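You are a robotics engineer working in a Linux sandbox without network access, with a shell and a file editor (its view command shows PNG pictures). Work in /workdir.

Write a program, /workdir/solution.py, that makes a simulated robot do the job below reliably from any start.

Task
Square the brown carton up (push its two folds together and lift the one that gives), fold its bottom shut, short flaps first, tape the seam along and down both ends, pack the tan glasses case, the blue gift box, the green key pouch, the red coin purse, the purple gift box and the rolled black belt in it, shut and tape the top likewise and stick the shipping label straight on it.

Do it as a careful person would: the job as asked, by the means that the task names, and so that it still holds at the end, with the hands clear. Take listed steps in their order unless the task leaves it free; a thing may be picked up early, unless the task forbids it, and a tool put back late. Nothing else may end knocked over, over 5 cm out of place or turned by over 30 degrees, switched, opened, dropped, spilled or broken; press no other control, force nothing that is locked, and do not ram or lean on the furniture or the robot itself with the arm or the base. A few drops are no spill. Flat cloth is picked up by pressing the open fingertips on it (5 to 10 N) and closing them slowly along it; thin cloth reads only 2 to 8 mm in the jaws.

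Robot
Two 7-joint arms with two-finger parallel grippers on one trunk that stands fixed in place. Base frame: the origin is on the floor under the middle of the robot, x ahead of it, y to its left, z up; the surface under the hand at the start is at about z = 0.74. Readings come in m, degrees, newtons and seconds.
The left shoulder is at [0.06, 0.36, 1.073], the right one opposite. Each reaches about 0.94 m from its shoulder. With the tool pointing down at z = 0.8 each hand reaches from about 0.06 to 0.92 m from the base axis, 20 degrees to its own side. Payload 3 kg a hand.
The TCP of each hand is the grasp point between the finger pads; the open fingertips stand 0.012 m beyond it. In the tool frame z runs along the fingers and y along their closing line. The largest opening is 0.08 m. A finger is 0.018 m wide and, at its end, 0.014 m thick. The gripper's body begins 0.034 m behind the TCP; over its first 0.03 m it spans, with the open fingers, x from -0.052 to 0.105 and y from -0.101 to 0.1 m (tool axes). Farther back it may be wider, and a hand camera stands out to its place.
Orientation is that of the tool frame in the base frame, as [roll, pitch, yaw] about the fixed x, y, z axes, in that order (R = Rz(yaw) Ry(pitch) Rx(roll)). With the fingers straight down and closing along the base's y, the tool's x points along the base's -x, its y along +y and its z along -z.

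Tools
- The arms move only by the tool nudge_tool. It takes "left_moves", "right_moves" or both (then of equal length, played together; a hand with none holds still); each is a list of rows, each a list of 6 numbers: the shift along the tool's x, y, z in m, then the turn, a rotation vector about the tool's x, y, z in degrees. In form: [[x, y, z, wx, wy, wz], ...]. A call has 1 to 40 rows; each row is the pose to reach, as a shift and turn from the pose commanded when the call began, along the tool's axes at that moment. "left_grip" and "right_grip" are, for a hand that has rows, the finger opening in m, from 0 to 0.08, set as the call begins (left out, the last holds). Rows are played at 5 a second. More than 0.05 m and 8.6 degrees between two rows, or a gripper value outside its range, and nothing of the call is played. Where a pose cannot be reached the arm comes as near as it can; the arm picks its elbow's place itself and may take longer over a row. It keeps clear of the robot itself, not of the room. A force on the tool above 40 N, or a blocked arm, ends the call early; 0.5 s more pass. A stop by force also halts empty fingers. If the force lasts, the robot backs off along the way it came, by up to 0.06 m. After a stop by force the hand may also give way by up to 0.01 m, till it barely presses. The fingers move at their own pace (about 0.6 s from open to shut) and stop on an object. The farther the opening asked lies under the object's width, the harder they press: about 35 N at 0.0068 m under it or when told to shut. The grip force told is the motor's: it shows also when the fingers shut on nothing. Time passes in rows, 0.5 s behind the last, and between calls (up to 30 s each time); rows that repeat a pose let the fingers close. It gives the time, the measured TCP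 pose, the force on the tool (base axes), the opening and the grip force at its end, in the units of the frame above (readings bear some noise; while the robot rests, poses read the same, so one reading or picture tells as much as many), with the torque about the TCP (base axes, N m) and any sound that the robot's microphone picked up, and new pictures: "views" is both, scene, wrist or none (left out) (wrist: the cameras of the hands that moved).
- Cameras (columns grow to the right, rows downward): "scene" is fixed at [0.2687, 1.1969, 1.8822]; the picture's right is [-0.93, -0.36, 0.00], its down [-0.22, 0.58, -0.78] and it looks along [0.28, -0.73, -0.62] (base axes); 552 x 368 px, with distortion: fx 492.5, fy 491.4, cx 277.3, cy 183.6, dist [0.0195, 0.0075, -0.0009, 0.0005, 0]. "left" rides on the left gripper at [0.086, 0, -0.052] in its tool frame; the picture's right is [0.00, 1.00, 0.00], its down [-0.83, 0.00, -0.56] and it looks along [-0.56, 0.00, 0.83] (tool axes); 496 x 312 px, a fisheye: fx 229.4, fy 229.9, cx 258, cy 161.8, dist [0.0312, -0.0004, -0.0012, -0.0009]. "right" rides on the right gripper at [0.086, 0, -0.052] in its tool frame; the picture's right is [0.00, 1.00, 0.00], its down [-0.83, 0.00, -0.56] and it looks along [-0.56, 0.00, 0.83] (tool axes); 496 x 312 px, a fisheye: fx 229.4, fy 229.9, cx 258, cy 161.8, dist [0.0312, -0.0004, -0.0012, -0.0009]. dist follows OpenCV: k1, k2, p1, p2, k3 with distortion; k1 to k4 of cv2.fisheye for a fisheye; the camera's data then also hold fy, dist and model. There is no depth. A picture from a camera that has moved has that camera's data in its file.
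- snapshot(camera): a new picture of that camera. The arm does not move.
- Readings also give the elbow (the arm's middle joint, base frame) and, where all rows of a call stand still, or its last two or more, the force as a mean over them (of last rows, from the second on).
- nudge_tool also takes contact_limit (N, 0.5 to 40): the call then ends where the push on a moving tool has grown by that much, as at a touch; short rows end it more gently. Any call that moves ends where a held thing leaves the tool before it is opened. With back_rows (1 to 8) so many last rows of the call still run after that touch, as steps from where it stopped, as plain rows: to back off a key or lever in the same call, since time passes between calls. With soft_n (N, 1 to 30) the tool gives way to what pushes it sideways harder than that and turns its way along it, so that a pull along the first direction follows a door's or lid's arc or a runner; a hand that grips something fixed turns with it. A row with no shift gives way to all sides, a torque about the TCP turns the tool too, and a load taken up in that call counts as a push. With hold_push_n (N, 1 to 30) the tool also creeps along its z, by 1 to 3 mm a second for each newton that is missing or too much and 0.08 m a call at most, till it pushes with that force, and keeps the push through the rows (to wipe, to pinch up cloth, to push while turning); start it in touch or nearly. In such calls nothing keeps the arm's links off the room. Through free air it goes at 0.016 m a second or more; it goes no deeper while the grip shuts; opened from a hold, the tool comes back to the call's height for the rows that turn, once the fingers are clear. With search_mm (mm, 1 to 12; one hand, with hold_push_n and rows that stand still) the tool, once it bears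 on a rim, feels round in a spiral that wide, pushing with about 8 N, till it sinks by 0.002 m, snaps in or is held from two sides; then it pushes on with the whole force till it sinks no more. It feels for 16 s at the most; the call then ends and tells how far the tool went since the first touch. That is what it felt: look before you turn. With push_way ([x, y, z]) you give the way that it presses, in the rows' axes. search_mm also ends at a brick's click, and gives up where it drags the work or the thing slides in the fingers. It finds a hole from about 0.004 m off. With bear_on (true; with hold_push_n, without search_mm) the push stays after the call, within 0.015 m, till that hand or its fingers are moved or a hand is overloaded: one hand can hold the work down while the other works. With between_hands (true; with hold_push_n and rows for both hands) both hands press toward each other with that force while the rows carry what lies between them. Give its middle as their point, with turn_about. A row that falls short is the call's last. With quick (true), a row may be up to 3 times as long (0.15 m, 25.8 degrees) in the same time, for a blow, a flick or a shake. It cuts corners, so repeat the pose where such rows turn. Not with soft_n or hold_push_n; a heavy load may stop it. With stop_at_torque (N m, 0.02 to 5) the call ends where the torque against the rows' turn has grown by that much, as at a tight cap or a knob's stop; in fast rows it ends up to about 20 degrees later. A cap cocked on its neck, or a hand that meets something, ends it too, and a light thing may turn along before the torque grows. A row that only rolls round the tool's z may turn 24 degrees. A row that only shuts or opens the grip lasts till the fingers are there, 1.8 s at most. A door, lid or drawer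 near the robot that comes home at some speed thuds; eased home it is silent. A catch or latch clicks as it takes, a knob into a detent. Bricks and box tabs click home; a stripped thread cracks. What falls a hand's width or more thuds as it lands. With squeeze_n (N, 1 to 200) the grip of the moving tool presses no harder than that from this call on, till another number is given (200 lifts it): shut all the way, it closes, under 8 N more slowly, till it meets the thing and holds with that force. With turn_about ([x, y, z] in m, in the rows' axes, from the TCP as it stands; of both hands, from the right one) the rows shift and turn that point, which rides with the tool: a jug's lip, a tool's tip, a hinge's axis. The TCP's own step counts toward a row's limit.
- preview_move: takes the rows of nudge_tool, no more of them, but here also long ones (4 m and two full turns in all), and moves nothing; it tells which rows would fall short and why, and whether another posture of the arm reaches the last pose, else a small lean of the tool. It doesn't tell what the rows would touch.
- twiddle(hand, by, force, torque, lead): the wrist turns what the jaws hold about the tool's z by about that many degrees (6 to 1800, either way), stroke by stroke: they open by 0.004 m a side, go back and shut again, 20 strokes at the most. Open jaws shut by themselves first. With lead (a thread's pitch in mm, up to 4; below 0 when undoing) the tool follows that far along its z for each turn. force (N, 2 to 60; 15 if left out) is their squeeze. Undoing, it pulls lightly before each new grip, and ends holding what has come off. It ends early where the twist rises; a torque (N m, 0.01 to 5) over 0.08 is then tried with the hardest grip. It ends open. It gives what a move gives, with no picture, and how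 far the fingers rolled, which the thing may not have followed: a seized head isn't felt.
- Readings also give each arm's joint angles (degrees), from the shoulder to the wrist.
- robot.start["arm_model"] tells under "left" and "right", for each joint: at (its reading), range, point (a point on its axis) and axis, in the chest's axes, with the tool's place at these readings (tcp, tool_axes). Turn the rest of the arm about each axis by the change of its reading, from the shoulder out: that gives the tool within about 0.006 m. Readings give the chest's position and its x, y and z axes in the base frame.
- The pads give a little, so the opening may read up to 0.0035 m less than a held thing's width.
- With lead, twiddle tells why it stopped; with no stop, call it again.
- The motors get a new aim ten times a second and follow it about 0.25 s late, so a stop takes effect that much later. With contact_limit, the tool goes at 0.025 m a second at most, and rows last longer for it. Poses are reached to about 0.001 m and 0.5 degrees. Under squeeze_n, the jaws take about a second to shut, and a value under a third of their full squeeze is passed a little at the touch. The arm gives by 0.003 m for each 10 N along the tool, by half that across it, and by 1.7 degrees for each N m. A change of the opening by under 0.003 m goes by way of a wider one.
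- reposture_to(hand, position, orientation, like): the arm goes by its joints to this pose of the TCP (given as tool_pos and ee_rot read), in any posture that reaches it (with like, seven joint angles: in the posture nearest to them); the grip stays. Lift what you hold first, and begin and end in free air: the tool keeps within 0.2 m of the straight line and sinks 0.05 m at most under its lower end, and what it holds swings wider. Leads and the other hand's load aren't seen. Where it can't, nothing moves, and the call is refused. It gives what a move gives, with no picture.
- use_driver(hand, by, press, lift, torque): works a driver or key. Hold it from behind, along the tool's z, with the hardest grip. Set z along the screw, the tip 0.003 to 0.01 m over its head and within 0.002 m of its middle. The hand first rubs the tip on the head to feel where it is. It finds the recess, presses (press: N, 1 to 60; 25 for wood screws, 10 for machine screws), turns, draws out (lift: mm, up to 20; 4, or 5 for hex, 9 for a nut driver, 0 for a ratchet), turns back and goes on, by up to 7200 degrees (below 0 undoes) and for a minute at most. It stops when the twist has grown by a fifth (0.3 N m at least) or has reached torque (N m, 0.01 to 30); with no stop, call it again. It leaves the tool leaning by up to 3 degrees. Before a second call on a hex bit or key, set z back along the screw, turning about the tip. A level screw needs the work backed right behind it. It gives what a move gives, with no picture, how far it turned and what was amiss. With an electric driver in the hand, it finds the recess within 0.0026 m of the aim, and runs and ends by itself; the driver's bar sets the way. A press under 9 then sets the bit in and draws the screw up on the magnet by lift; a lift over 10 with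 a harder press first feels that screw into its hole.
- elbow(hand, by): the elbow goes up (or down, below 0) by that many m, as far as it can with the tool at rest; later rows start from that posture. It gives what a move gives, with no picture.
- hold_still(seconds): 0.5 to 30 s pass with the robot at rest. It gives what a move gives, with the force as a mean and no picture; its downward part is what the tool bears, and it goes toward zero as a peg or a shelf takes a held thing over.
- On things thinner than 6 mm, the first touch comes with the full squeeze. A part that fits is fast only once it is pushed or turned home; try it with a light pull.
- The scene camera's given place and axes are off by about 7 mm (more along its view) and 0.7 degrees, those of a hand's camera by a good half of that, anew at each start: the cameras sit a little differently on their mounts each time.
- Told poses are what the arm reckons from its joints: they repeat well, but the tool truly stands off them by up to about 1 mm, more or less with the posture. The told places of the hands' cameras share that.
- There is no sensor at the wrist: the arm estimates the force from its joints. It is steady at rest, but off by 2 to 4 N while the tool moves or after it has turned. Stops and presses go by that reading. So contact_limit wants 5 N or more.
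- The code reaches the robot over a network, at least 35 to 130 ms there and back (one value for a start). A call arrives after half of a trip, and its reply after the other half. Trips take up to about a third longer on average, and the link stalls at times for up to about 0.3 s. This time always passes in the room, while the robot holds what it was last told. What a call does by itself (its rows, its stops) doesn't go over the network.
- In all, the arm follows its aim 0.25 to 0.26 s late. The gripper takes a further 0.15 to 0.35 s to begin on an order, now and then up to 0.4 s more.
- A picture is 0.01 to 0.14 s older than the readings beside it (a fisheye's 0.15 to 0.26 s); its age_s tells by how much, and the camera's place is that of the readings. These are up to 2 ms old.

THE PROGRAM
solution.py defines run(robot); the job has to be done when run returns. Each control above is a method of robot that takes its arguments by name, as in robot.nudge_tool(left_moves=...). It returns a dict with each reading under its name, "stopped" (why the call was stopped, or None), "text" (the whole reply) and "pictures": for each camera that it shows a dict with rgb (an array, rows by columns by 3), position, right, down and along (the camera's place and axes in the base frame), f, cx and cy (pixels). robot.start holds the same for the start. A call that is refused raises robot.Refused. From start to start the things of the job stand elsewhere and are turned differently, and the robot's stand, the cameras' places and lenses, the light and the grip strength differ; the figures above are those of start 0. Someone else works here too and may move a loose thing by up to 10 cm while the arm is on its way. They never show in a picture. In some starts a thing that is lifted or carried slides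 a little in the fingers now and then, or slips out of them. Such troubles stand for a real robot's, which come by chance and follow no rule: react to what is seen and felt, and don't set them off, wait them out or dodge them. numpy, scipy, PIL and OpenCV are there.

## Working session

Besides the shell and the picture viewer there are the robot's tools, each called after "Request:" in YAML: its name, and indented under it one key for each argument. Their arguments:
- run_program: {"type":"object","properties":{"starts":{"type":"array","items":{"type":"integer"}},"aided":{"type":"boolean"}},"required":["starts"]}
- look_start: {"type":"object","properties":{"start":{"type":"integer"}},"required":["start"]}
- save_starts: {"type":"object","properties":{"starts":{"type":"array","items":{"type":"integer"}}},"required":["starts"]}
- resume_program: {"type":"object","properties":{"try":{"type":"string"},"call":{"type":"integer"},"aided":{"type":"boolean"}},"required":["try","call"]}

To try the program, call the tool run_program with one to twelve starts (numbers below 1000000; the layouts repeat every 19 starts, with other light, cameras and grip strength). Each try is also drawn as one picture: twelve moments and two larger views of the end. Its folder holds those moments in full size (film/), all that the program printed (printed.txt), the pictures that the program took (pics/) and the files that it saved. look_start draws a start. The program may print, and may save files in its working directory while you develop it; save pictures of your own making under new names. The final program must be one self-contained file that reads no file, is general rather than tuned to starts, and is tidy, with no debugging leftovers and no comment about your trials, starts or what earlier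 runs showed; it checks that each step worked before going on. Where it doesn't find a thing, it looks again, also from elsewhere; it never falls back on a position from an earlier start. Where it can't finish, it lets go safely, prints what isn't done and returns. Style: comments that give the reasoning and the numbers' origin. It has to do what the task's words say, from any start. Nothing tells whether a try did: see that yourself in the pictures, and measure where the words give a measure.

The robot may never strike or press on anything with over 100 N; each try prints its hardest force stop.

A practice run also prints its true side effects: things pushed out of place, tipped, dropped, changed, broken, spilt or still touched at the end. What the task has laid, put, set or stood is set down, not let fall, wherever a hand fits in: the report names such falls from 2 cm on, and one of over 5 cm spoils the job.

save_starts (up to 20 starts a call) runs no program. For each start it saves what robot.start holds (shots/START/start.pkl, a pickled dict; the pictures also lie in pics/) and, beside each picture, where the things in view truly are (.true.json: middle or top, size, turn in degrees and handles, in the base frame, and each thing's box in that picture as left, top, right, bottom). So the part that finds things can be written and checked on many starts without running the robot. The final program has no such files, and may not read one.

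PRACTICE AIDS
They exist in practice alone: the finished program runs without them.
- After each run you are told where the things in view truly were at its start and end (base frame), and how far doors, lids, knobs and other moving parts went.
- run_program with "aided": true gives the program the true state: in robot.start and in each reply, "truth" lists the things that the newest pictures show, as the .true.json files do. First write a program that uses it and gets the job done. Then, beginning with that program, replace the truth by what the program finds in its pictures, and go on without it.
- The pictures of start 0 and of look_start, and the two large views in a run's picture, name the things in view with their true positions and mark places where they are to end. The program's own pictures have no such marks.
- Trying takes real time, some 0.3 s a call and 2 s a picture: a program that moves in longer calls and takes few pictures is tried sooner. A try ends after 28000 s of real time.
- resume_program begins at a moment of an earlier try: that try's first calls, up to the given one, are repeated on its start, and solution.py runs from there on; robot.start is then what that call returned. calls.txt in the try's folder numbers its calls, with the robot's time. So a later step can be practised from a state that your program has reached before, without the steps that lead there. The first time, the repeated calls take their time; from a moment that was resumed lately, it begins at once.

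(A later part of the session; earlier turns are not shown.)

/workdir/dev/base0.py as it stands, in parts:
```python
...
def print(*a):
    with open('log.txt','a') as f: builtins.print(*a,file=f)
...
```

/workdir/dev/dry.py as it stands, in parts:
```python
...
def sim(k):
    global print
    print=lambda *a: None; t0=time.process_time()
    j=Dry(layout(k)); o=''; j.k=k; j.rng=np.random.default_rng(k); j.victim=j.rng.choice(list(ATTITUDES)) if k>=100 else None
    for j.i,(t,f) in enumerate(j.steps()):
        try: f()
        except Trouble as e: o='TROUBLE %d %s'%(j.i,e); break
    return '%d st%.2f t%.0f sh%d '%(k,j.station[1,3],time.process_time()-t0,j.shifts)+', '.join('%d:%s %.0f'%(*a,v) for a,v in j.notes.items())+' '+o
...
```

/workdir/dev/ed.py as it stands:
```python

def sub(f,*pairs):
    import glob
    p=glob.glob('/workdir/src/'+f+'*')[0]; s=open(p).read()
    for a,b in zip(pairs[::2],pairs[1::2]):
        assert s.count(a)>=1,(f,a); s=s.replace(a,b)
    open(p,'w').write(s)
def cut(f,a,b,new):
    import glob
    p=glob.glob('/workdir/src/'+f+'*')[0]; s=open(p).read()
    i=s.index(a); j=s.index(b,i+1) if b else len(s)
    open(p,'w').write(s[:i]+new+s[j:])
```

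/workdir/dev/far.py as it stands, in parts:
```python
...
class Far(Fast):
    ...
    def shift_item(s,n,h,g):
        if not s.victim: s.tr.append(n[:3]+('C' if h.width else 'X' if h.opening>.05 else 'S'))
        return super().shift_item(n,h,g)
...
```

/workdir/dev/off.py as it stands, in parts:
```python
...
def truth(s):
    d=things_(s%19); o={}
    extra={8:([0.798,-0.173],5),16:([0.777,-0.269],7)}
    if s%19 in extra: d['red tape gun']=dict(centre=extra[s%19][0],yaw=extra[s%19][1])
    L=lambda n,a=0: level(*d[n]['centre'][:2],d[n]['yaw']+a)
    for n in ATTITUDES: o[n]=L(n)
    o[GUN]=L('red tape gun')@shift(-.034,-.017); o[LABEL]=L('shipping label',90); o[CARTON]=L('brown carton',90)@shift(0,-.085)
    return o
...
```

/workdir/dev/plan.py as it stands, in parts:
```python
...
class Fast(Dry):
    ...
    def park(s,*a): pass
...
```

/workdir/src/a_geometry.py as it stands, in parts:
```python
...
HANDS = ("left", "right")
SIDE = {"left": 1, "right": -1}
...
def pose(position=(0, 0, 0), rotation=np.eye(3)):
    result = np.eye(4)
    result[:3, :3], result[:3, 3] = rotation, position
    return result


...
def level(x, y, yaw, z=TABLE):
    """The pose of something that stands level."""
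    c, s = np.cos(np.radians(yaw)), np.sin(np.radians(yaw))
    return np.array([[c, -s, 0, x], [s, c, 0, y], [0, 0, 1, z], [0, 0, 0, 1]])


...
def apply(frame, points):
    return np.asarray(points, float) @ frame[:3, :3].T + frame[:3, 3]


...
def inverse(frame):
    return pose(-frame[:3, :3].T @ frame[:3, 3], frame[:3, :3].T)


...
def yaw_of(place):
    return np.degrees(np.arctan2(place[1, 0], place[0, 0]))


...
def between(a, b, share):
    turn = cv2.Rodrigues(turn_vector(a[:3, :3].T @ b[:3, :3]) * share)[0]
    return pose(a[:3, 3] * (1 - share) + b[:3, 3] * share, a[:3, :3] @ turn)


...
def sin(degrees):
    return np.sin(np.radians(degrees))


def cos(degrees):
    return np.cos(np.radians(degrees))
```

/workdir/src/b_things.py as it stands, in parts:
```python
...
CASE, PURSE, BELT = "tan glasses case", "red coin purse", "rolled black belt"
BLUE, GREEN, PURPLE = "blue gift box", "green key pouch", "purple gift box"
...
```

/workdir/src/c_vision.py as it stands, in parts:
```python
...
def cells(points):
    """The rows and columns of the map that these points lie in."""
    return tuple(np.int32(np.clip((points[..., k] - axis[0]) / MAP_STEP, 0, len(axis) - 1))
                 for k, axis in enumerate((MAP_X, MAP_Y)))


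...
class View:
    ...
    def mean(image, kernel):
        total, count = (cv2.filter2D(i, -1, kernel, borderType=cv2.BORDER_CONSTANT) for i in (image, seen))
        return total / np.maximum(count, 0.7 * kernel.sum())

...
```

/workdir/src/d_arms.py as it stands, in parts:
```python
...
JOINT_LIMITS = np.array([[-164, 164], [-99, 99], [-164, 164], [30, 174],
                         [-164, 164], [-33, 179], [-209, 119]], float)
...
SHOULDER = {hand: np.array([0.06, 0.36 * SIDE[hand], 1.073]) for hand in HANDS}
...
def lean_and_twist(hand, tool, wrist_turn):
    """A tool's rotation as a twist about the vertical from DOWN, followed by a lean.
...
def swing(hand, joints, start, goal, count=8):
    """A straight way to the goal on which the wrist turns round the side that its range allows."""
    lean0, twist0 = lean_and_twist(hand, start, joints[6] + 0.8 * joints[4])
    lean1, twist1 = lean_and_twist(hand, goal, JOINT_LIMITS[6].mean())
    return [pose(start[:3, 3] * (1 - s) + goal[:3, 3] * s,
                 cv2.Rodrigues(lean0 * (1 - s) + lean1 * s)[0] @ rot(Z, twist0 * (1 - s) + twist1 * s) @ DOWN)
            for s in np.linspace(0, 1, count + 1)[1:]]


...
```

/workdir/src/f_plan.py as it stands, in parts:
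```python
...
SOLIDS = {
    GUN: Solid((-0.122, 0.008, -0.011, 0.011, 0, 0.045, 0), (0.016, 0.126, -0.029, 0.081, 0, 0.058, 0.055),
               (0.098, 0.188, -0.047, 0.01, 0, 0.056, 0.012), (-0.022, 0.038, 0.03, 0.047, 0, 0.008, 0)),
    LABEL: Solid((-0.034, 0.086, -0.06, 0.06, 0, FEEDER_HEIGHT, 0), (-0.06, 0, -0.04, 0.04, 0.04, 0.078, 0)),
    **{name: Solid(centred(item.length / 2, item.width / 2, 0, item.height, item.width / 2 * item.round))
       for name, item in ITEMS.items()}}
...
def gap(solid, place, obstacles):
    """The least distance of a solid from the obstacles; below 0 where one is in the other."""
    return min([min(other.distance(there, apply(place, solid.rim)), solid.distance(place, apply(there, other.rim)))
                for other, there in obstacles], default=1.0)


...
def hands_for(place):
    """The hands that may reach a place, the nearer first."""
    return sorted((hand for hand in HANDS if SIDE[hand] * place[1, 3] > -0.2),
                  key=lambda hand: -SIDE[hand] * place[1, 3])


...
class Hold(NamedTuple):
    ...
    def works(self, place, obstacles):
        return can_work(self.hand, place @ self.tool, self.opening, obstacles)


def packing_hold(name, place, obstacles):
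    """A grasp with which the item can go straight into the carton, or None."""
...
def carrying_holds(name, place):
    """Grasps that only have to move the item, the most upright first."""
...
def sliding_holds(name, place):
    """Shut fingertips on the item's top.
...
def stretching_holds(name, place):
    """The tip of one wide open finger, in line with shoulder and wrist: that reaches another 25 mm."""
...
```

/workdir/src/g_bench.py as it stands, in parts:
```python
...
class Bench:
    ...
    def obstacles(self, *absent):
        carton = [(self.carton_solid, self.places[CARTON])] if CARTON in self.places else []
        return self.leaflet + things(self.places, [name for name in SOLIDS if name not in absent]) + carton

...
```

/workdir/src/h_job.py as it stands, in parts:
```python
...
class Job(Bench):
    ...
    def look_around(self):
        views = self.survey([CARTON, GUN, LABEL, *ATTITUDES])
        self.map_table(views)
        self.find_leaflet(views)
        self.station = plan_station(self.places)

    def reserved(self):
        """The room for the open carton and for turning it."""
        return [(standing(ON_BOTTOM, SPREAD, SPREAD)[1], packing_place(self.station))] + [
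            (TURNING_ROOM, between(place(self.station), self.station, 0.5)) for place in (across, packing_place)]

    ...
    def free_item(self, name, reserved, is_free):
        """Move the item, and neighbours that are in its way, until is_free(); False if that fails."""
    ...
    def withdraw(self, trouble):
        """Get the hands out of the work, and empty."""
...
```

```bash
cd /workdir && cat > /tmp/t.py <<'E'
exec(open('/workdir/dev/dry.py').read().split("if __name__")[0])
_sw=swing; M={}
def swing(hand,joints,start,goal,count=8):
    f=sys._getframe(1)
    if f.f_code.co_name=='route':
        while 'h_job' not in f.f_code.co_filename: f=f.f_back
        _,t=lean_and_twist(hand,goal,-45); a=goal[:3,3]-SHOULDER[hand]; w=(t-np.degrees(np.arctan2(a[1],a[0])))*SIDE[hand]
        M.setdefault((f.f_code.co_name,hand,round(np.degrees(np.arccos(min(1,-goal[2,2]))))),[]).append(round(w))
    return _sw(hand,joints,start,goal,count)
_print=print
for k in (4,15): sim(k)
for k,v in M.items():
    if k[2]>12: _print(k,min(v),max(v))
E
OMP_NUM_THREADS=1 python3 /tmp/t.py
```

```text
Traceback (most recent call last):
  File "/tmp/t.py", line 11, in <module>
    for k in (4,15): sim(k)
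                     ~~~^^^
  File "<string>", line 108, in sim
  File "/workdir/src/g_bench.py", line 82, in park
    self.travel(away, grip=0.08)
    ~~~~~~~~~~~^^^^^^^^^^^^^^^^^
  File "/workdir/src/g_bench.py", line 71, in travel
    go()
    ~~^^
  File "/workdir/src/g_bench.py", line 67, in go
    routes = {hand: self.route(hand, goal, load) for hand, goal in goals.items()}
                    ~~~~~~~~~~^^^^^^^^^^^^^^^^^^
  File "/workdir/src/g_bench.py", line 58, in route
    way = [ends[0]] + [raised(tool, room) for tool in swing(hand, self.arms.joints(hand), *ends)]
                                                      ~~~~~^^^^^^^^^^^^^^^^^^^^^^^^^^^^^^^^^^^^^
  File "/tmp/t.py", line 6, in swing
    while 'h_job' not in f.f_code.co_filename: f=f.f_back
                         ^^^^^^^^
AttributeError: 'NoneType' object has no attribute 'f_code'
```

```bash
cd /workdir && sed -i "s/while 'h_job' not in f.f_code.co_filename: f=f.f_back/while f.f_back and 'h_job' not in f.f_code.co_filename: f=f.f_back/" /tmp/t.py && OMP_NUM_THREADS=1 python3 /tmp/t.py
```

```text
('approach', 'left', 15) -132 53
('stand_up', 'left', 90) 31 54
('stand_up', 'right', 90) 54 73
('fold_long_flaps', 'left', 25) -93 -84
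('fold_long_flaps', 'right', 25) -58 -50
('seal', 'left', 15) 15 22
('raise_gun', 'right', 90) 98 106
('tape_contrasts', 'left', 15) -122 -122
('turn_over', 'left', 78) -90 -81
('turn_over', 'right', 78) -56 -48
('approach', 'right', 15) -187 -19
('pack', 'right', 15) 31 40
('pack', 'left', 15) 25 31
('approach', 'right', 33) -177 -146
('approach', 'left', 33) -172 -172
('turn_carton', 'right', 33) -50 -40
('lay_label', 'left', 35) -73 -67
('tape_contrasts', 'right', 15) -96 -96
```

```bash
cd /workdir && python3 - <<'E'
exec(open('dev/ed.py').read())
sub('d_','''    lean1, twist1 = lean_and_twist(hand, goal, JOINT_LIMITS[6].mean())
''','''    # The last joint's range is lopsided; the flatter the hand, the more the forearm's turn makes up for that.
    lean1, twist1 = lean_and_twist(hand, goal, JOINT_LIMITS[6].mean() * abs(goal[2, 2]))
''')
E
time OMP_NUM_THREADS=1 timeout 575 python3 dev/far.py "[20,37,25,6,22,36,33,28,31,35]"
```

```text
187
0.914 20 9 purple [0.974, -0.35] ok purX purS 25
0.918 37 4 rolled [0.908, 0.712] ok rolX rolS 23
0.927 25 9 red [0.983, 0.278] FAIL 13 21
0.927 6 4 rolled [0.931, 0.679] FAIL 17 17
0.931 22 9 red [0.987, 0.27] FAIL 13 19
0.932 36 4 rolled [0.944, 0.656] FAIL 17 18
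0.935 33 17 red [0.993, 0.298] FAIL 13 bluS 20
0.939 35 0 red [0.94, -0.03] ok redX redS redC tanS rolS greS 44
0.945 28 0 red [0.948, -0.038] ok redX redS redC tanS rolS greS 43
0.950 31 0 red [0.961, -0.057] ok redX redS redC tanS rolS greS 38
real	2m26.386s
user	4m28.721s
sys	0m0.120s
```

```bash
cd /workdir && cat > dev/x3.py <<'E'

def experiment(job):
    job.look_around(); rng=np.random.default_rng(1)
    rr=lambda T:min(np.hypot(*(T[:3,3]-SHOULDER[h])[:2]) for h in HANDS)
    for n in (PURSE,PURPLE,BELT,BLUE,GREEN):
        P=job.places[n]; hand=hands_for(P)[0]; ob=job.obstacles(n); plan=None
        if rr(P)>.82:
            job.free_item(n,job.reserved(),lambda:rr(job.places[n])<.82 or packing_hold(n,job.places[n],job.obstacles(n))); P=job.places[n]; ob=job.obstacles(n)
        grasps=list(islice((h for h in carrying_holds(n,P) if h.works(P,ob)),3))
        for _ in range(400 if grasps else 0):
            a,r,yaw=rng.uniform(-35,35),rng.uniform(.925,.938),rng.uniform(0,360)
            T,T0=(level(*(SHOULDER[hand][:2]+d*np.array([cos(a),sin(a)])),yaw) for d in (r,.78))
            if job.bare[cells(apply(T,SOLIDS[n].rim))].all() and all(gap(SOLIDS[n],between(T0,T,s),ob)>.01 for s in (0,.25,.5,.75,1)):
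                g=next((h for h in grasps if h.works(T0,ob)),None)
                plan=g and next((h for h in stretching_holds(n,T) if all(h.works(between(T0,T,s),ob) for s in (0,1,.5,.25,.75))),None)
                if plan: break
        if not plan: log('NOFAR',n); continue
        try:
            job.shift_item(n,g,T0); log('OUT',n,'%.3f'%rr(T)); job.shift_item(n,plan,T); log('AT %.3f'%rr(job.places[n]))
            ok=job.free_item(n,job.reserved(),lambda:packing_hold(n,job.places[n],job.obstacles(n)[:-1]+job.reserved()[:1]))
            log('BACK',bool(ok),'%.3f'%rr(job.places[n]))
        except Trouble as e:
            log('TROUBLE',e); job.withdraw(e)
    job.park(*HANDS)
E
cat > /tmp/t.py <<'E'
exec(open('/workdir/dev/plan.py').read().split("def sim")[0]); exec(open('/workdir/dev/x3.py').read())
def one(k):
    global log
    L=[]; log=lambda *a:L.append(' '.join(map(str,a))[:22])
    j=Fast(truth(k)); j.k=k; j.i=0; experiment(j); return k,L
from multiprocessing import Pool
for r in Pool(2).imap(one,(0,2,3,4,6,7,9,15)): print(*r,flush=True)
E
time OMP_NUM_THREADS=1 timeout 400 python3 /tmp/t.py
```

```text
0 ['NOFAR red coin purse', 'NOFAR purple gift box', 'OUT rolled black belt ', 'AT 0.931', 'BACK True 0.834', 'NOFAR blue gift box', 'NOFAR green key pouch']
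2 ['NOFAR red coin purse', 'NOFAR purple gift box', 'OUT rolled black belt ', 'AT 0.932', 'BACK True 0.833', 'NOFAR blue gift box', 'NOFAR green key pouch']
3 ['NOFAR red coin purse', 'NOFAR purple gift box', 'OUT rolled black belt ', 'AT 0.936', 'BACK True 0.837', 'NOFAR blue gift box', 'NOFAR green key pouch']
4 ['NOFAR red coin purse', 'NOFAR purple gift box', 'NOFAR rolled black bel', 'NOFAR blue gift box', 'NOFAR green key pouch']
6 ['NOFAR red coin purse', 'NOFAR purple gift box', 'OUT rolled black belt ', 'AT 0.929', 'BACK True 0.834', 'NOFAR blue gift box', 'NOFAR green key pouch']
7 ['NOFAR red coin purse', 'NOFAR purple gift box', 'NOFAR rolled black bel', 'NOFAR blue gift box', 'NOFAR green key pouch']
9 ['NOFAR red coin purse', 'NOFAR purple gift box', 'NOFAR rolled black bel', 'NOFAR blue gift box', 'NOFAR green key pouch']
15 ['NOFAR red coin purse', 'NOFAR purple gift box', 'NOFAR rolled black bel', 'NOFAR blue gift box', 'NOFAR green key pouch']
real	1m7.110s
user	2m10.522s
sys	0m0.127s
```

```bash
cd /workdir && cat > dev/x3.py <<'E'

def experiment(job):
    job.look_around(); rng=np.random.default_rng(1)
    rr=lambda T:min(np.hypot(*(T[:3,3]-SHOULDER[h])[:2]) for h in HANDS)
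    for n in (PURSE,PURPLE,BELT,BLUE,GREEN):
        P=job.places[n]; hand=hands_for(P)[0]; ob=job.obstacles(n); plan=None
        grasps=list(islice((h for h in carrying_holds(n,P) if h.works(P,ob)),3)); tries=0
        for _ in range(400):
            a,r,yaw=rng.uniform(-35,35),rng.uniform(.922,.932),rng.uniform(0,360)
            if rr(P)>.8: yaw=yaw_of(P)
            T,T1,T0=(level(*(SHOULDER[hand][:2]+d*np.array([cos(a),sin(a)])),yaw) for d in (r,.89,.78))
            if rr(P)>.8: T0=P
            if job.bare[cells(apply(T,SOLIDS[n].rim))].all() and all(gap(SOLIDS[n],between(T0,T,s),ob)>.01 for s in (0,.25,.5,.75,1)):
                g=T0 is P or next((h for h in grasps if h.works(T0,ob)),None)
                plan=g and next((h for h in stretching_holds(n,T) if all(h.works(x,ob) for x in (T,T1))),None)
                mid=plan and next((h for h in sliding_holds(n,T1) if all(h.works(between(T0,T1,s),ob) for s in (1,0,.5))),None)
                tries+=bool(plan); plan=mid and plan
                if plan or tries>3: break
        if not plan: log('NOFAR',n); continue
        try:
            if T0 is not P: job.shift_item(n,g,T0)
            job.shift_item(n,mid,T1)
            log('OUT',n,'%.3f'%rr(T)); job.shift_item(n,plan._replace(tool=inverse(job.places[n])@pose(job.places[n][:3,3],T[:3,:3])@plan.tool),pose(T[:3,3],job.places[n][:3,:3])); log('AT %.3f'%rr(job.places[n]))
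            ok=job.free_item(n,job.reserved(),lambda:packing_hold(n,job.places[n],job.obstacles(n)[:-1]+job.reserved()[:1]))
            log('BACK',bool(ok),'%.3f'%rr(job.places[n]))
        except Trouble as e:
            log('TROUBLE',e); job.withdraw(e)
    job.park(*HANDS)
E
sed -i 's/(0,2,3,4,6,7,9,15)/(0,2,3,4,6,9,11,16,17,18)/' /tmp/t.py; time OMP_NUM_THREADS=1 timeout 500 python3 /tmp/t.py
```

```text
0 ['OUT red coin purse 0.9', 'AT 0.929', 'BACK True 0.647', 'NOFAR purple gift box', 'OUT rolled black belt ', 'AT 0.931', 'BACK True 0.833', 'OUT blue gift box 0.92', 'AT 0.924', 'BACK True 0.800', 'NOFAR green key pouch']
2 ['OUT red coin purse 0.9', 'AT 0.929', 'BACK True 0.830', 'OUT purple gift box 0.', 'AT 0.926', 'BACK True 0.826', 'NOFAR rolled black bel', 'NOFAR blue gift box', 'NOFAR green key pouch']
3 ['NOFAR red coin purse', 'NOFAR purple gift box', 'OUT rolled black belt ', 'AT 0.931', 'BACK True 0.837', 'NOFAR blue gift box', 'NOFAR green key pouch']
4 ['OUT red coin purse 0.9', 'AT 0.923', 'BACK True 0.780', 'NOFAR purple gift box', 'NOFAR rolled black bel', 'NOFAR blue gift box', 'NOFAR green key pouch']
6 ['NOFAR red coin purse', 'NOFAR purple gift box', 'OUT rolled black belt ', 'AT 0.932', 'BACK True 0.836', 'NOFAR blue gift box', 'NOFAR green key pouch']
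9 ['NOFAR red coin purse', 'OUT purple gift box 0.', 'AT 0.923', 'BACK True 0.803', 'OUT rolled black belt ', 'AT 0.926', 'BACK True 0.830', 'NOFAR blue gift box', 'NOFAR green key pouch']
11 ['NOFAR red coin purse', 'NOFAR purple gift box', 'NOFAR rolled black bel', 'NOFAR blue gift box', 'OUT green key pouch 0.', 'AT 0.924', 'BACK True 0.814']
16 ['OUT red coin purse 0.9', 'AT 0.928', 'BACK True 0.794', 'NOFAR purple gift box', 'NOFAR rolled black bel', 'NOFAR blue gift box', 'NOFAR green key pouch']
17 ['NOFAR red coin purse', 'OUT purple gift box 0.', 'AT 0.931', 'BACK True 0.821', 'OUT rolled black belt ', 'AT 0.931', 'BACK True 0.810', 'NOFAR blue gift box', 'NOFAR green key pouch']
18 ['OUT red coin purse 0.9', 'AT 0.930', 'BACK True 0.785', 'NOFAR purple gift box', 'NOFAR rolled black bel', 'NOFAR blue gift box', 'NOFAR green key pouch']
real	3m3.625s
user	5m28.087s
sys	0m0.127s
```

```bash
cd /workdir && ls src keep dev && diff -r src keep/src_079 | head -400
```

```text
dev:
bare.pkl
base0.py
cam0.py
colours.py
crop.py
dry.py
dry2.py
e1.py
e10.py
e11.py
e12.py
e13.py
e14.py
e15.py
e16.py
e17.py
e18.py
e19.py
e2.py
e20.py
e21.py
e22.py
e23.py
e24.py
e3.py
e30.py
e4.py
e5.py
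e6.py
e7.py
e8.py
e9.py
ed.py
far.py
g.py
g1.py
g2.py
g3.py
g4.py
inhand.py
last.sh
lay.py
mont.py
off.py
pics.py
plan.py
reach.py
review.py
s.sh
show.sh
step.sh
sum.sh
t1.py
t10.py
t11.py
t12.py
t13.py
t14.py
t15.py
t16.py
t2.py
t3.py
t4.py
t5.py
t6.py
t7.py
t8.py
t9.py
x1.py
x2.py
x3.py
x4.py
x_drop.py

keep:
final_072.py
final_079.py
src_076
src_079

src:
a_geometry.py
b_things.py
c_vision.py
d_arms.py
e_motions.py
f_plan.py
g_bench.py
h_job.py
mk.py
z_debug.py
diff -r src/a_geometry.py keep/src_079/a_geometry.py
9c9
< from itertools import chain, islice, product
---
> from itertools import islice, product
63,66d62
< 
< 
< def unit(vector):
<     return vector / (np.linalg.norm(vector) + 1e-12)
diff -r src/d_arms.py keep/src_079/d_arms.py
8d7
< WRIST_OFFSET, WRIST_TO_TCP = 0.088, 0.207
10c9,10
<                   [-0.0825, 0, 0.384], [0, 0, 0], [-WRIST_OFFSET, 0, 0]])
---
>                   [-0.0825, 0, 0.384], [0, 0, 0], [-0.088, 0, 0]])
> WRIST_TO_TCP = 0.207
62c62,63
<     lean = unit(np.cross(-Z, tool[:3, 2])) * np.arccos(np.clip(-tool[2, 2], -1, 1))
---
>     axis = np.cross(-Z, tool[:3, 2])
>     lean = axis / (np.linalg.norm(axis) + 1e-12) * np.arccos(np.clip(-tool[2, 2], -1, 1))
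72,73c73
<     # The last joint's range is lopsided; the flatter the hand, the more the forearm's turn makes up for that.
<     lean1, twist1 = lean_and_twist(hand, goal, JOINT_LIMITS[6].mean() * abs(goal[2, 2]))
---
>     lean1, twist1 = lean_and_twist(hand, goal, JOINT_LIMITS[6].mean())
diff -r src/f_plan.py keep/src_079/f_plan.py
168c168
<     if np.hypot(along, np.sqrt(flange @ flange - along ** 2) - WRIST_OFFSET) > 0.713:       # upper arm and forearm
---
>     if np.hypot(along, np.sqrt(flange @ flange - along ** 2) - 0.088) > 0.713:     # upper arm and forearm
175,178c175
<     if not postures:
<         return False
<     arm = arm_points(hand, postures[-1])
<     return min(clearance(arm, obstacles), arm[:, 2].min() - TABLE) > ARM_RADIUS
---
>     return bool(postures) and clearance(arm_points(hand, postures[-1]), obstacles) > ARM_RADIUS
223,242d219
< def toward_shoulder(hand, point):
<     return (SHOULDER[hand] - point) * (1, 1, 0)
< 
< 
< def spots_on(name, place):
<     """(hand, point on the item's top): its middle, and then points ever nearer to that hand's shoulder."""
<     top = apply(place, ITEMS[name].height * Z)
<     for nearer, hand in product(np.arange(0, 0.045, 0.006), hands_for(place)):
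<         spot = top + nearer * unit(toward_shoulder(hand, top))
<         if SOLIDS[name].distance(place, [spot - 0.01 * Z]) < -0.005:
<             yield hand, spot
< 
< 
< def touching(spot, rotation, y0, y1):
<     """The tool pose that sets the lowest part of the fingertips, which span y0 to y1, on a spot."""
<     tips = prism(rectangle(-FINGER_HALF_WIDTH, FINGER_HALF_WIDTH, y0, y1), TIP, TIP)[0]
<     heights = tips @ rotation[2]
<     return at(spot, rotation, tips[heights < heights.min() + 0.001].mean(0))
< 
< 
244c221
<     """Shut fingertips on the item's top.
---
>     """Fingertips on the item's top: on its middle, or nearer if that is out of reach.
248,261c225,236
<     for (hand, spot), lean, toward, turn in product(spots_on(name, place), (15, 25, 33, 40, 46, 52),
<                                                     range(0, 360, 20), turns_for(np.eye(4), 15)):
<         rotation = rot(Z, toward) @ rot(Y, lean) @ rot(Z, turn) @ DOWN
<         yield Hold(hand, inverse(place) @ touching(spot, rotation, -0.016, 0.016), 0.004)
< 
< 
< def stretching_holds(name, place):
<     """The tip of one wide open finger, in line with shoulder and wrist: that reaches another 25 mm."""
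<     for (hand, spot), side in product(spots_on(name, place), (1, -1)):
<         line, inner, outer = unit(spot - SHOULDER[hand]), side * 0.04, side * (0.04 + FINGER_THICKNESS)
<         from_wrist = unit(np.array([0, outer + side * WRIST_OFFSET, WRIST_TO_TCP + TIP]))
<         camera_up = Rotation.align_vectors([line, unit(Z - line[2] * line)], [from_wrist, X])[0].as_matrix()
<         for roll in range(-30, 21, 5):
<             yield Hold(hand, inverse(place) @ touching(spot, rot(line, side * roll) @ camera_up, inner, outer), 0.08)
---
>     tips = prism(rectangle(-FINGER_HALF_WIDTH, FINGER_HALF_WIDTH, -0.016, 0.016), TIP, TIP)[0]
>     top = apply(place, ITEMS[name].height * Z)
>     for nearer, lean, hand in product(np.arange(0, 0.045, 0.006), (15, 25, 33, 40, 46, 52), hands_for(place)):
>         way = (SHOULDER[hand] - top) * (1, 1, 0)
>         spot = top + nearer * way / np.linalg.norm(way)
>         if SOLIDS[name].distance(place, [spot - 0.01 * Z]) > -0.005:
>             continue
>         for toward, turn in product(range(0, 360, 20), turns_for(np.eye(4), 15)):
>             rotation = rot(Z, toward) @ rot(Y, lean) @ rot(Z, turn) @ DOWN
>             heights = tips @ rotation[2]
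>             lowest = tips[heights < heights.min() + 0.001].mean(0)
>             yield Hold(hand, inverse(place) @ at(spot, rotation, lowest), 0.004)
325,336d299
< def plan_raking(name, place, obstacles):
<     """(hold, goal) that draws an item from the very end of the arm's reach a little nearer; or None."""
<     for hold in chain(sliding_holds(name, place), stretching_holds(name, place)):
<         way = toward_shoulder(hold.hand, place[:3, 3])
<         if np.linalg.norm(way) > 0.88 and hold.works(place, obstacles):     # up to there, an item can be gripped
<             for swerve in (0, -20, 20, -40, 40, -60, 60):
<                 goal = shift(*0.03 * rot(Z, swerve) @ unit(way)) @ place
<                 if gap(SOLIDS[name], goal, obstacles) > 0.005 and hold.works(goal, obstacles):
<                     return hold, goal
<     return None
< 
< 
353,354c316
<     plan = plan_raking(name, places[name], around(name))
<     return plan and (name, *plan)
---
>     return None
diff -r src/h_job.py keep/src_079/h_job.py
109c109
<         self.arms.move({hand: shift(z=0.026) @ tool}, step=0.012)     # at the very fingertips it hangs that much lower
---
>         self.arms.move({hand: shift(z=0.012) @ tool}, step=0.012)
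204,205c204
<         beside = {hand: path[0] for hand, path in at_folds((first, -0.009)).items()}
<         self.travel({hand: UP @ tool for hand, tool in beside.items()}, grip=0.08)
---
>         self.travel({hand: UP @ path[0] for hand, path in at_folds((first, -0.009)).items()}, grip=0.08)
207c206
<         arms.land(beside)
---
>         arms.move(at_folds((first, -0.009)), step=0.02)
```

```bash
cd /workdir && cat dev/x3.py && cat src/mk.py && cat src/z_debug.py && wc -l src/*.py
```

```text
def experiment(job):
    job.look_around(); rng=np.random.default_rng(1)
    rr=lambda T:min(np.hypot(*(T[:3,3]-SHOULDER[h])[:2]) for h in HANDS)
    for n in (PURSE,PURPLE,BELT,BLUE,GREEN):
        P=job.places[n]; hand=hands_for(P)[0]; ob=job.obstacles(n); plan=None
        grasps=list(islice((h for h in carrying_holds(n,P) if h.works(P,ob)),3)); tries=0
        for _ in range(400):
            a,r,yaw=rng.uniform(-35,35),rng.uniform(.922,.932),rng.uniform(0,360)
            if rr(P)>.8: yaw=yaw_of(P)
            T,T1,T0=(level(*(SHOULDER[hand][:2]+d*np.array([cos(a),sin(a)])),yaw) for d in (r,.89,.78))
            if rr(P)>.8: T0=P
            if job.bare[cells(apply(T,SOLIDS[n].rim))].all() and all(gap(SOLIDS[n],between(T0,T,s),ob)>.01 for s in (0,.25,.5,.75,1)):
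                g=T0 is P or next((h for h in grasps if h.works(T0,ob)),None)
                plan=g and next((h for h in stretching_holds(n,T) if all(h.works(x,ob) for x in (T,T1))),None)
                mid=plan and next((h for h in sliding_holds(n,T1) if all(h.works(between(T0,T1,s),ob) for s in (1,0,.5))),None)
                tries+=bool(plan); plan=mid and plan
                if plan or tries>3: break
        if not plan: log('NOFAR',n); continue
        try:
            if T0 is not P: job.shift_item(n,g,T0)
            job.shift_item(n,mid,T1)
            log('OUT',n,'%.3f'%rr(T)); job.shift_item(n,plan._replace(tool=inverse(job.places[n])@pose(job.places[n][:3,3],T[:3,:3])@plan.tool),pose(T[:3,3],job.places[n][:3,:3])); log('AT %.3f'%rr(job.places[n]))
            ok=job.free_item(n,job.reserved(),lambda:packing_hold(n,job.places[n],job.obstacles(n)[:-1]+job.reserved()[:1]))
            log('BACK',bool(ok),'%.3f'%rr(job.places[n]))
        except Trouble as e:
            log('TROUBLE',e); job.withdraw(e)
    job.park(*HANDS)
#!/usr/bin/env python3
# mk.py final | mk.py LAST [state.pkl] [experiment.py]
import sys,glob,base64,pickle,zlib
src=''.join(open(f).read() for f in sorted(glob.glob('/workdir/src/[a-y]_*.py')))
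if sys.argv[1]!='final':
    st=[a for a in sys.argv if a.endswith('.pkl')]; first=n0=0; S=''
    if st: b=open(st[0],'rb').read(); first,n0,_=pickle.loads(b); S=base64.b64encode(zlib.compress(b)).decode()
    src+='\nHALT=%d'%('halt' in sys.argv)+'\nFIRST,LAST,N0,STATE=%d,%s,%d,%r\n'%(first,sys.argv[1],n0,S)+open('/workdir/src/z_debug.py').read()
    for a in sys.argv[2:]:
        if a.endswith('.py'): src+=open(a).read()
compile(src,'s','exec'); open('/workdir/solution.py','w').write(src); G={'__name__':'x'}; exec(src,G)
import dis,builtins
def lint(c):
    for i in dis.get_instructions(c):
        if i.opname=='LOAD_GLOBAL' and i.argval not in G and not hasattr(builtins,i.argval) and i.argval!='experiment': print('UNDEFINED',i.argval,c.co_name)
    for k in c.co_consts:
        if hasattr(k,'co_code'): lint(k)
lint(compile(src,'s','exec'))


# ======== debug harness
import pickle, base64, traceback, time as _time
def log(*a):
    with open('log.txt','a') as f: f.write(' '.join(map(str,a))+'\n')
print=log
def _p(T): return '%.0f %.0f %.0f'%tuple(T[:3,3]*1000)
class Spy:
    def __init__(s,r): s.r=r; s.start=r.start; s.Refused=r.Refused; s.n=N0; s.truth={}; s.fresh={}; s.ang={}
    def __getattr__(s,name):
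        def call(**k):
            s.n+=1
            try: r=getattr(s.r,name)(**k)
            except Exception as e: log(' c%d'%s.n,name,'REFUSED',e); raise
            if name=='snapshot':
                s.fresh={t['name']:t for t in r.get('truth') or []}; s.truth.update(s.fresh); o=['%s=%.0f'%(''.join(w[0] for w in n.split()[2:]),t['now']) for n,t in s.fresh.items() if 'now' in t and abs(t['now']-s.ang.get(n,0))>.7]
                s.ang.update({n:t['now'] for n,t in s.fresh.items() if 'now' in t and abs(t['now']-s.ang.get(n,0))>.7})
                if o: log(' c%d snap'%s.n,*o)
                return r
            if name=='preview_move': return r
            o=' c%d t%.0f'%(s.n,r['clock'])
            if name!='nudge_tool': o+=' '+name
            for h in HANDS:
                if h+'_moves' in k or name=='hold_still' or k.get('hand')==h: o+=' |%s %s F%s w%.0f'%(h[0].upper(),' '.join('%.0f'%(x*1000) for x in r[h+'_tool_pos']),','.join('%d'%round(x) for x in r[h+'_wrist_force']),r[h+'_grip_width']*1000)
            if 'right_moves' in k and abs(r['right_grip_width']-.023)<.002 and r['right_grasp_force']>10: o+=' T%s'%','.join('%.1f'%x for x in r['right_torque'])+' w%.1f'%(r['right_grip_width']*1000)
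            log(o,r.get('heard') or '',*(['STOP',r['stopped'][:260]] if r['stopped'] else []),*['SHORT '+l[:220] for l in r['text'].split('\n') if 'out of reach' in l])
            return r
        return call
def _true(job,name):
    d=job.arms.robot.truth; n={GUN:'red tape gun',CARTON:'brown carton'}.get(name,name)
    if name==CARTON and job.carton_solid.halves[0,0]<0.13:
        t=d.get('brown carton inside'); return t and level(*t['top'][:2],t['yaw'])
    n=n.split(' on ')[0]
    if n not in d: return None
    L=level(*d[n]['centre'][:2],d[n]['yaw'])
    if name==GUN: return L@shift(-.034,-.017)
    if name==LABEL: return L@level(0,0,90,0)
    if name==CARTON: return L@level(0,0,90,0)@shift(0,-.085 if job.carton_solid.halves[0,2]<.01 else 0)
    return L
def _err(job,name):
    T=_true(job,name); P=job.places[name]
    return '%s (%.0f %.0f %.1f)'%(name.split()[0],*P[:2,3]*1000,yaw_of(P))+('' if T is None else ' err(%.0f %.0f %.0f)'%(*(P-T)[:2,3]*1000,wrap(yaw_of(P)-yaw_of(T),180)*(name!=BELT)))
_fit,_search,_sup=fit,search,[]
def fit(*a,**k):
    r=_fit(*a,**k); _sup.append('f'+','.join('%.2f'%x for x in r[1])); return r
def search(*a,**k):
    r=_search(*a,**k); _sup.append('s%.2f'%r[0][0]); return r
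class Dbg(Job):
    def look(s,*h):
        s.arms.robot.truth={} if not getattr(s,'_sv',0) else s.arms.robot.truth
        V=super().look(*h)
        for v in V: v.src=(dict(v.picture,rgb=cv2.imencode('.png',np.uint8(v.picture['rgb']))[1]),v.hand,s.arms.tool(v.hand),s.arms.opening(v.hand))
        s.__dict__.get('_V',[]).extend(v.src for v in V)
        return V
    def locate(s,name,views,*a,**k):
        pickle.dump(dict(name=name,views=[v.src for v in views],mounts=s.mounts,prior=s.places[name],true=_true(s,name),carton=(s.carton_solid.halves[0],s.middle,s.short,s.long),places=s.places,truth=s.arms.robot.truth),open('loc_%d.pkl'%s.arms.robot.n,'wb'))
        _sup.clear(); r=super().locate(name,views,*a,**k); log('LOC',_err(s,name),'off',r and round(r*1000),*_sup); return r
    def survey(s,names,*a,**k):
        _sup.clear(); s._sv=1
        try: r=super().survey(names,*a,**k)
        except Trouble: log('SURVEY',*_sup); raise
        finally: s._sv=0
        pickle.dump(dict(names=names,views=[v.src for v in r],mounts=s.mounts,true={n:_true(s,n) for n in names}),open('sur_%d.pkl'%s.arms.robot.n,'wb'))
        log('SURVEY',len(r),*[n[:4]+_err(s,n).split('err')[-1] for n in names]); return r
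    def gun_has_slid(s,v):
        r=super().gun_has_slid(v); log('slid %.0f'%(1000*apart(s.load.taken_at,s.gun_home)[0])); return r
    def handle_distance(s,v):
        r=super().handle_distance(v); p=s.__dict__.pop('_hd',None)
        if s.arms.aim['right'][2,2]<-.9: s._hd=r
        else: log('droop',round(np.degrees((p-r)/.082)-1,1))
        return r
    def spot_inside(s,*a):
        r=super().spot_inside(*a); log('INSIDE',r and round(r*1000)); return r
    def look_for_fallen(s,n):
        _sup.clear(); s._sv=1; s.arms.robot.truth={}; s._V=[]
        try: r=super().look_for_fallen(n)
        except Trouble: log('LOST',s.arms.robot.truth.get('red tape gun' if n==GUN else n)); raise
        finally:
            s._sv=0; pickle.dump(dict(names=[n],views=s.__dict__.pop('_V'),mounts=s.mounts,places=s.places,truth=s.arms.robot.truth,bare=s.bare),open('fall_%d.pkl'%s.arms.robot.n,'wb'))
        P=s.places[r]; t=s.arms.robot.truth.get('red tape gun' if n==GUN else n)
        log('FALLEN',r,_p(P)+' mid '+_p(P@shift(.034,.017,.029)) if r==GUN else _p(P@shift(z=ITEMS[r].height/2)),'yaw %.0f tilt %.0f'%(yaw_of(P),np.degrees(np.arccos(min(1,P[2,2])))),max(x for x in _sup if x[0]=='f'),t and (t['centre'],t['yaw'],t['tilt'])); return r
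    def tape_contrasts(s):
        r=super().tape_contrasts(); log('TAPE',*['%.2f'%v for v in r.values()]); return r
    def check_label(s):
        try: super().check_label()
        finally: log('label',_sup[-1])
    def shift_item(s,name,hold,goal):
        log('SHIFT',name,hold.hand,'carry' if hold.width else 'slide',_p(goal)); return super().shift_item(name,hold,goal)
    def steps(s):
        def wrapped(i,text,f):
            def g():
                st={k:v for k,v in s.__dict__.items() if k not in('arms','carton_shape','carton_solid')}; st['aim']=s.arms.aim; st['load']=s.load and tuple(s.load)
                st['cs']=s.carton_shape.__dict__; st['cl']=s.carton_solid.__dict__; st['leaflet']=[(c.__dict__,p) for c,p in s.leaflet]
                pickle.dump((i,s.arms.robot.n,st),open('state_%d.pkl'%s.arms.robot.n,'wb')); log('STEP',i,text,'@%d'%s.arms.robot.n)
                try: f()
                except Trouble as e:
                    log('TROUBLE',e)
                    if HALT and not isinstance(e,Slipped): raise KeyError('halt')
                    raise
                if i==LAST<25:
                    st={k:v for k,v in s.__dict__.items() if k not in('arms','carton_shape','carton_solid')}; st['aim']=s.arms.aim; st['load']=s.load and tuple(s.load)
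                    st['cs']=s.carton_shape.__dict__; st['cl']=s.carton_solid.__dict__; st['leaflet']=[(c.__dict__,p) for c,p in s.leaflet]
                    pickle.dump((i+1,s.arms.robot.n,st),open('state_%d.pkl'%s.arms.robot.n,'wb')); raise KeyError('halt')
            return g
        return [(t,wrapped(i,t,f)) for i,(t,f) in enumerate(super().steps())][FIRST:LAST+1]
def peek(job,cam='scene'): job.arms.robot.snapshot(camera=cam)
def run(robot):
    job=Dbg(Spy(robot))
    if STATE:
        import zlib
        st=pickle.loads(zlib.decompress(base64.b64decode(STATE)))[2]; job.arms.aim=st.pop('aim')
        job.carton_shape=Shape.__new__(Shape); job.carton_shape.__dict__=st.pop('cs'); job.carton_solid=Solid.__new__(Solid); job.carton_solid.__dict__=st.pop('cl')
        for k,(d,p) in enumerate(st.setdefault('leaflet',[])): c=Solid.__new__(Solid); c.__dict__=d; st['leaflet'][k]=(c,p)
        job.__dict__.update(st); job.load=job.load and Load(*job.load); h=job.carton_solid.halves[0]
        job.carton_shape,job.carton_solid=standing(job.middle,job.short,job.long) if h[0]<.13 else (FLAT_SHAPE,FLAT_SOLID) if h[2]<.01 else lying(88)
    try:
        if 'experiment' in globals(): experiment(job)
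        elif hasattr(job,'do'): job.do()
        else:
            for t,f in job.steps(): f()
    except Trouble: pass
    except KeyError as e:
        if 'halt' not in str(e): log('EXC',traceback.format_exc()[-700:])
    except Exception: log('EXC',traceback.format_exc()[-700:])
    log('END @%d'%job.arms.robot.n)
   128 src/a_geometry.py
   132 src/b_things.py
   248 src/c_vision.py
   213 src/d_arms.py
   152 src/e_motions.py
   356 src/f_plan.py
   196 src/g_bench.py
   850 src/h_job.py
    18 src/mk.py
   126 src/z_debug.py
  2419 total
```

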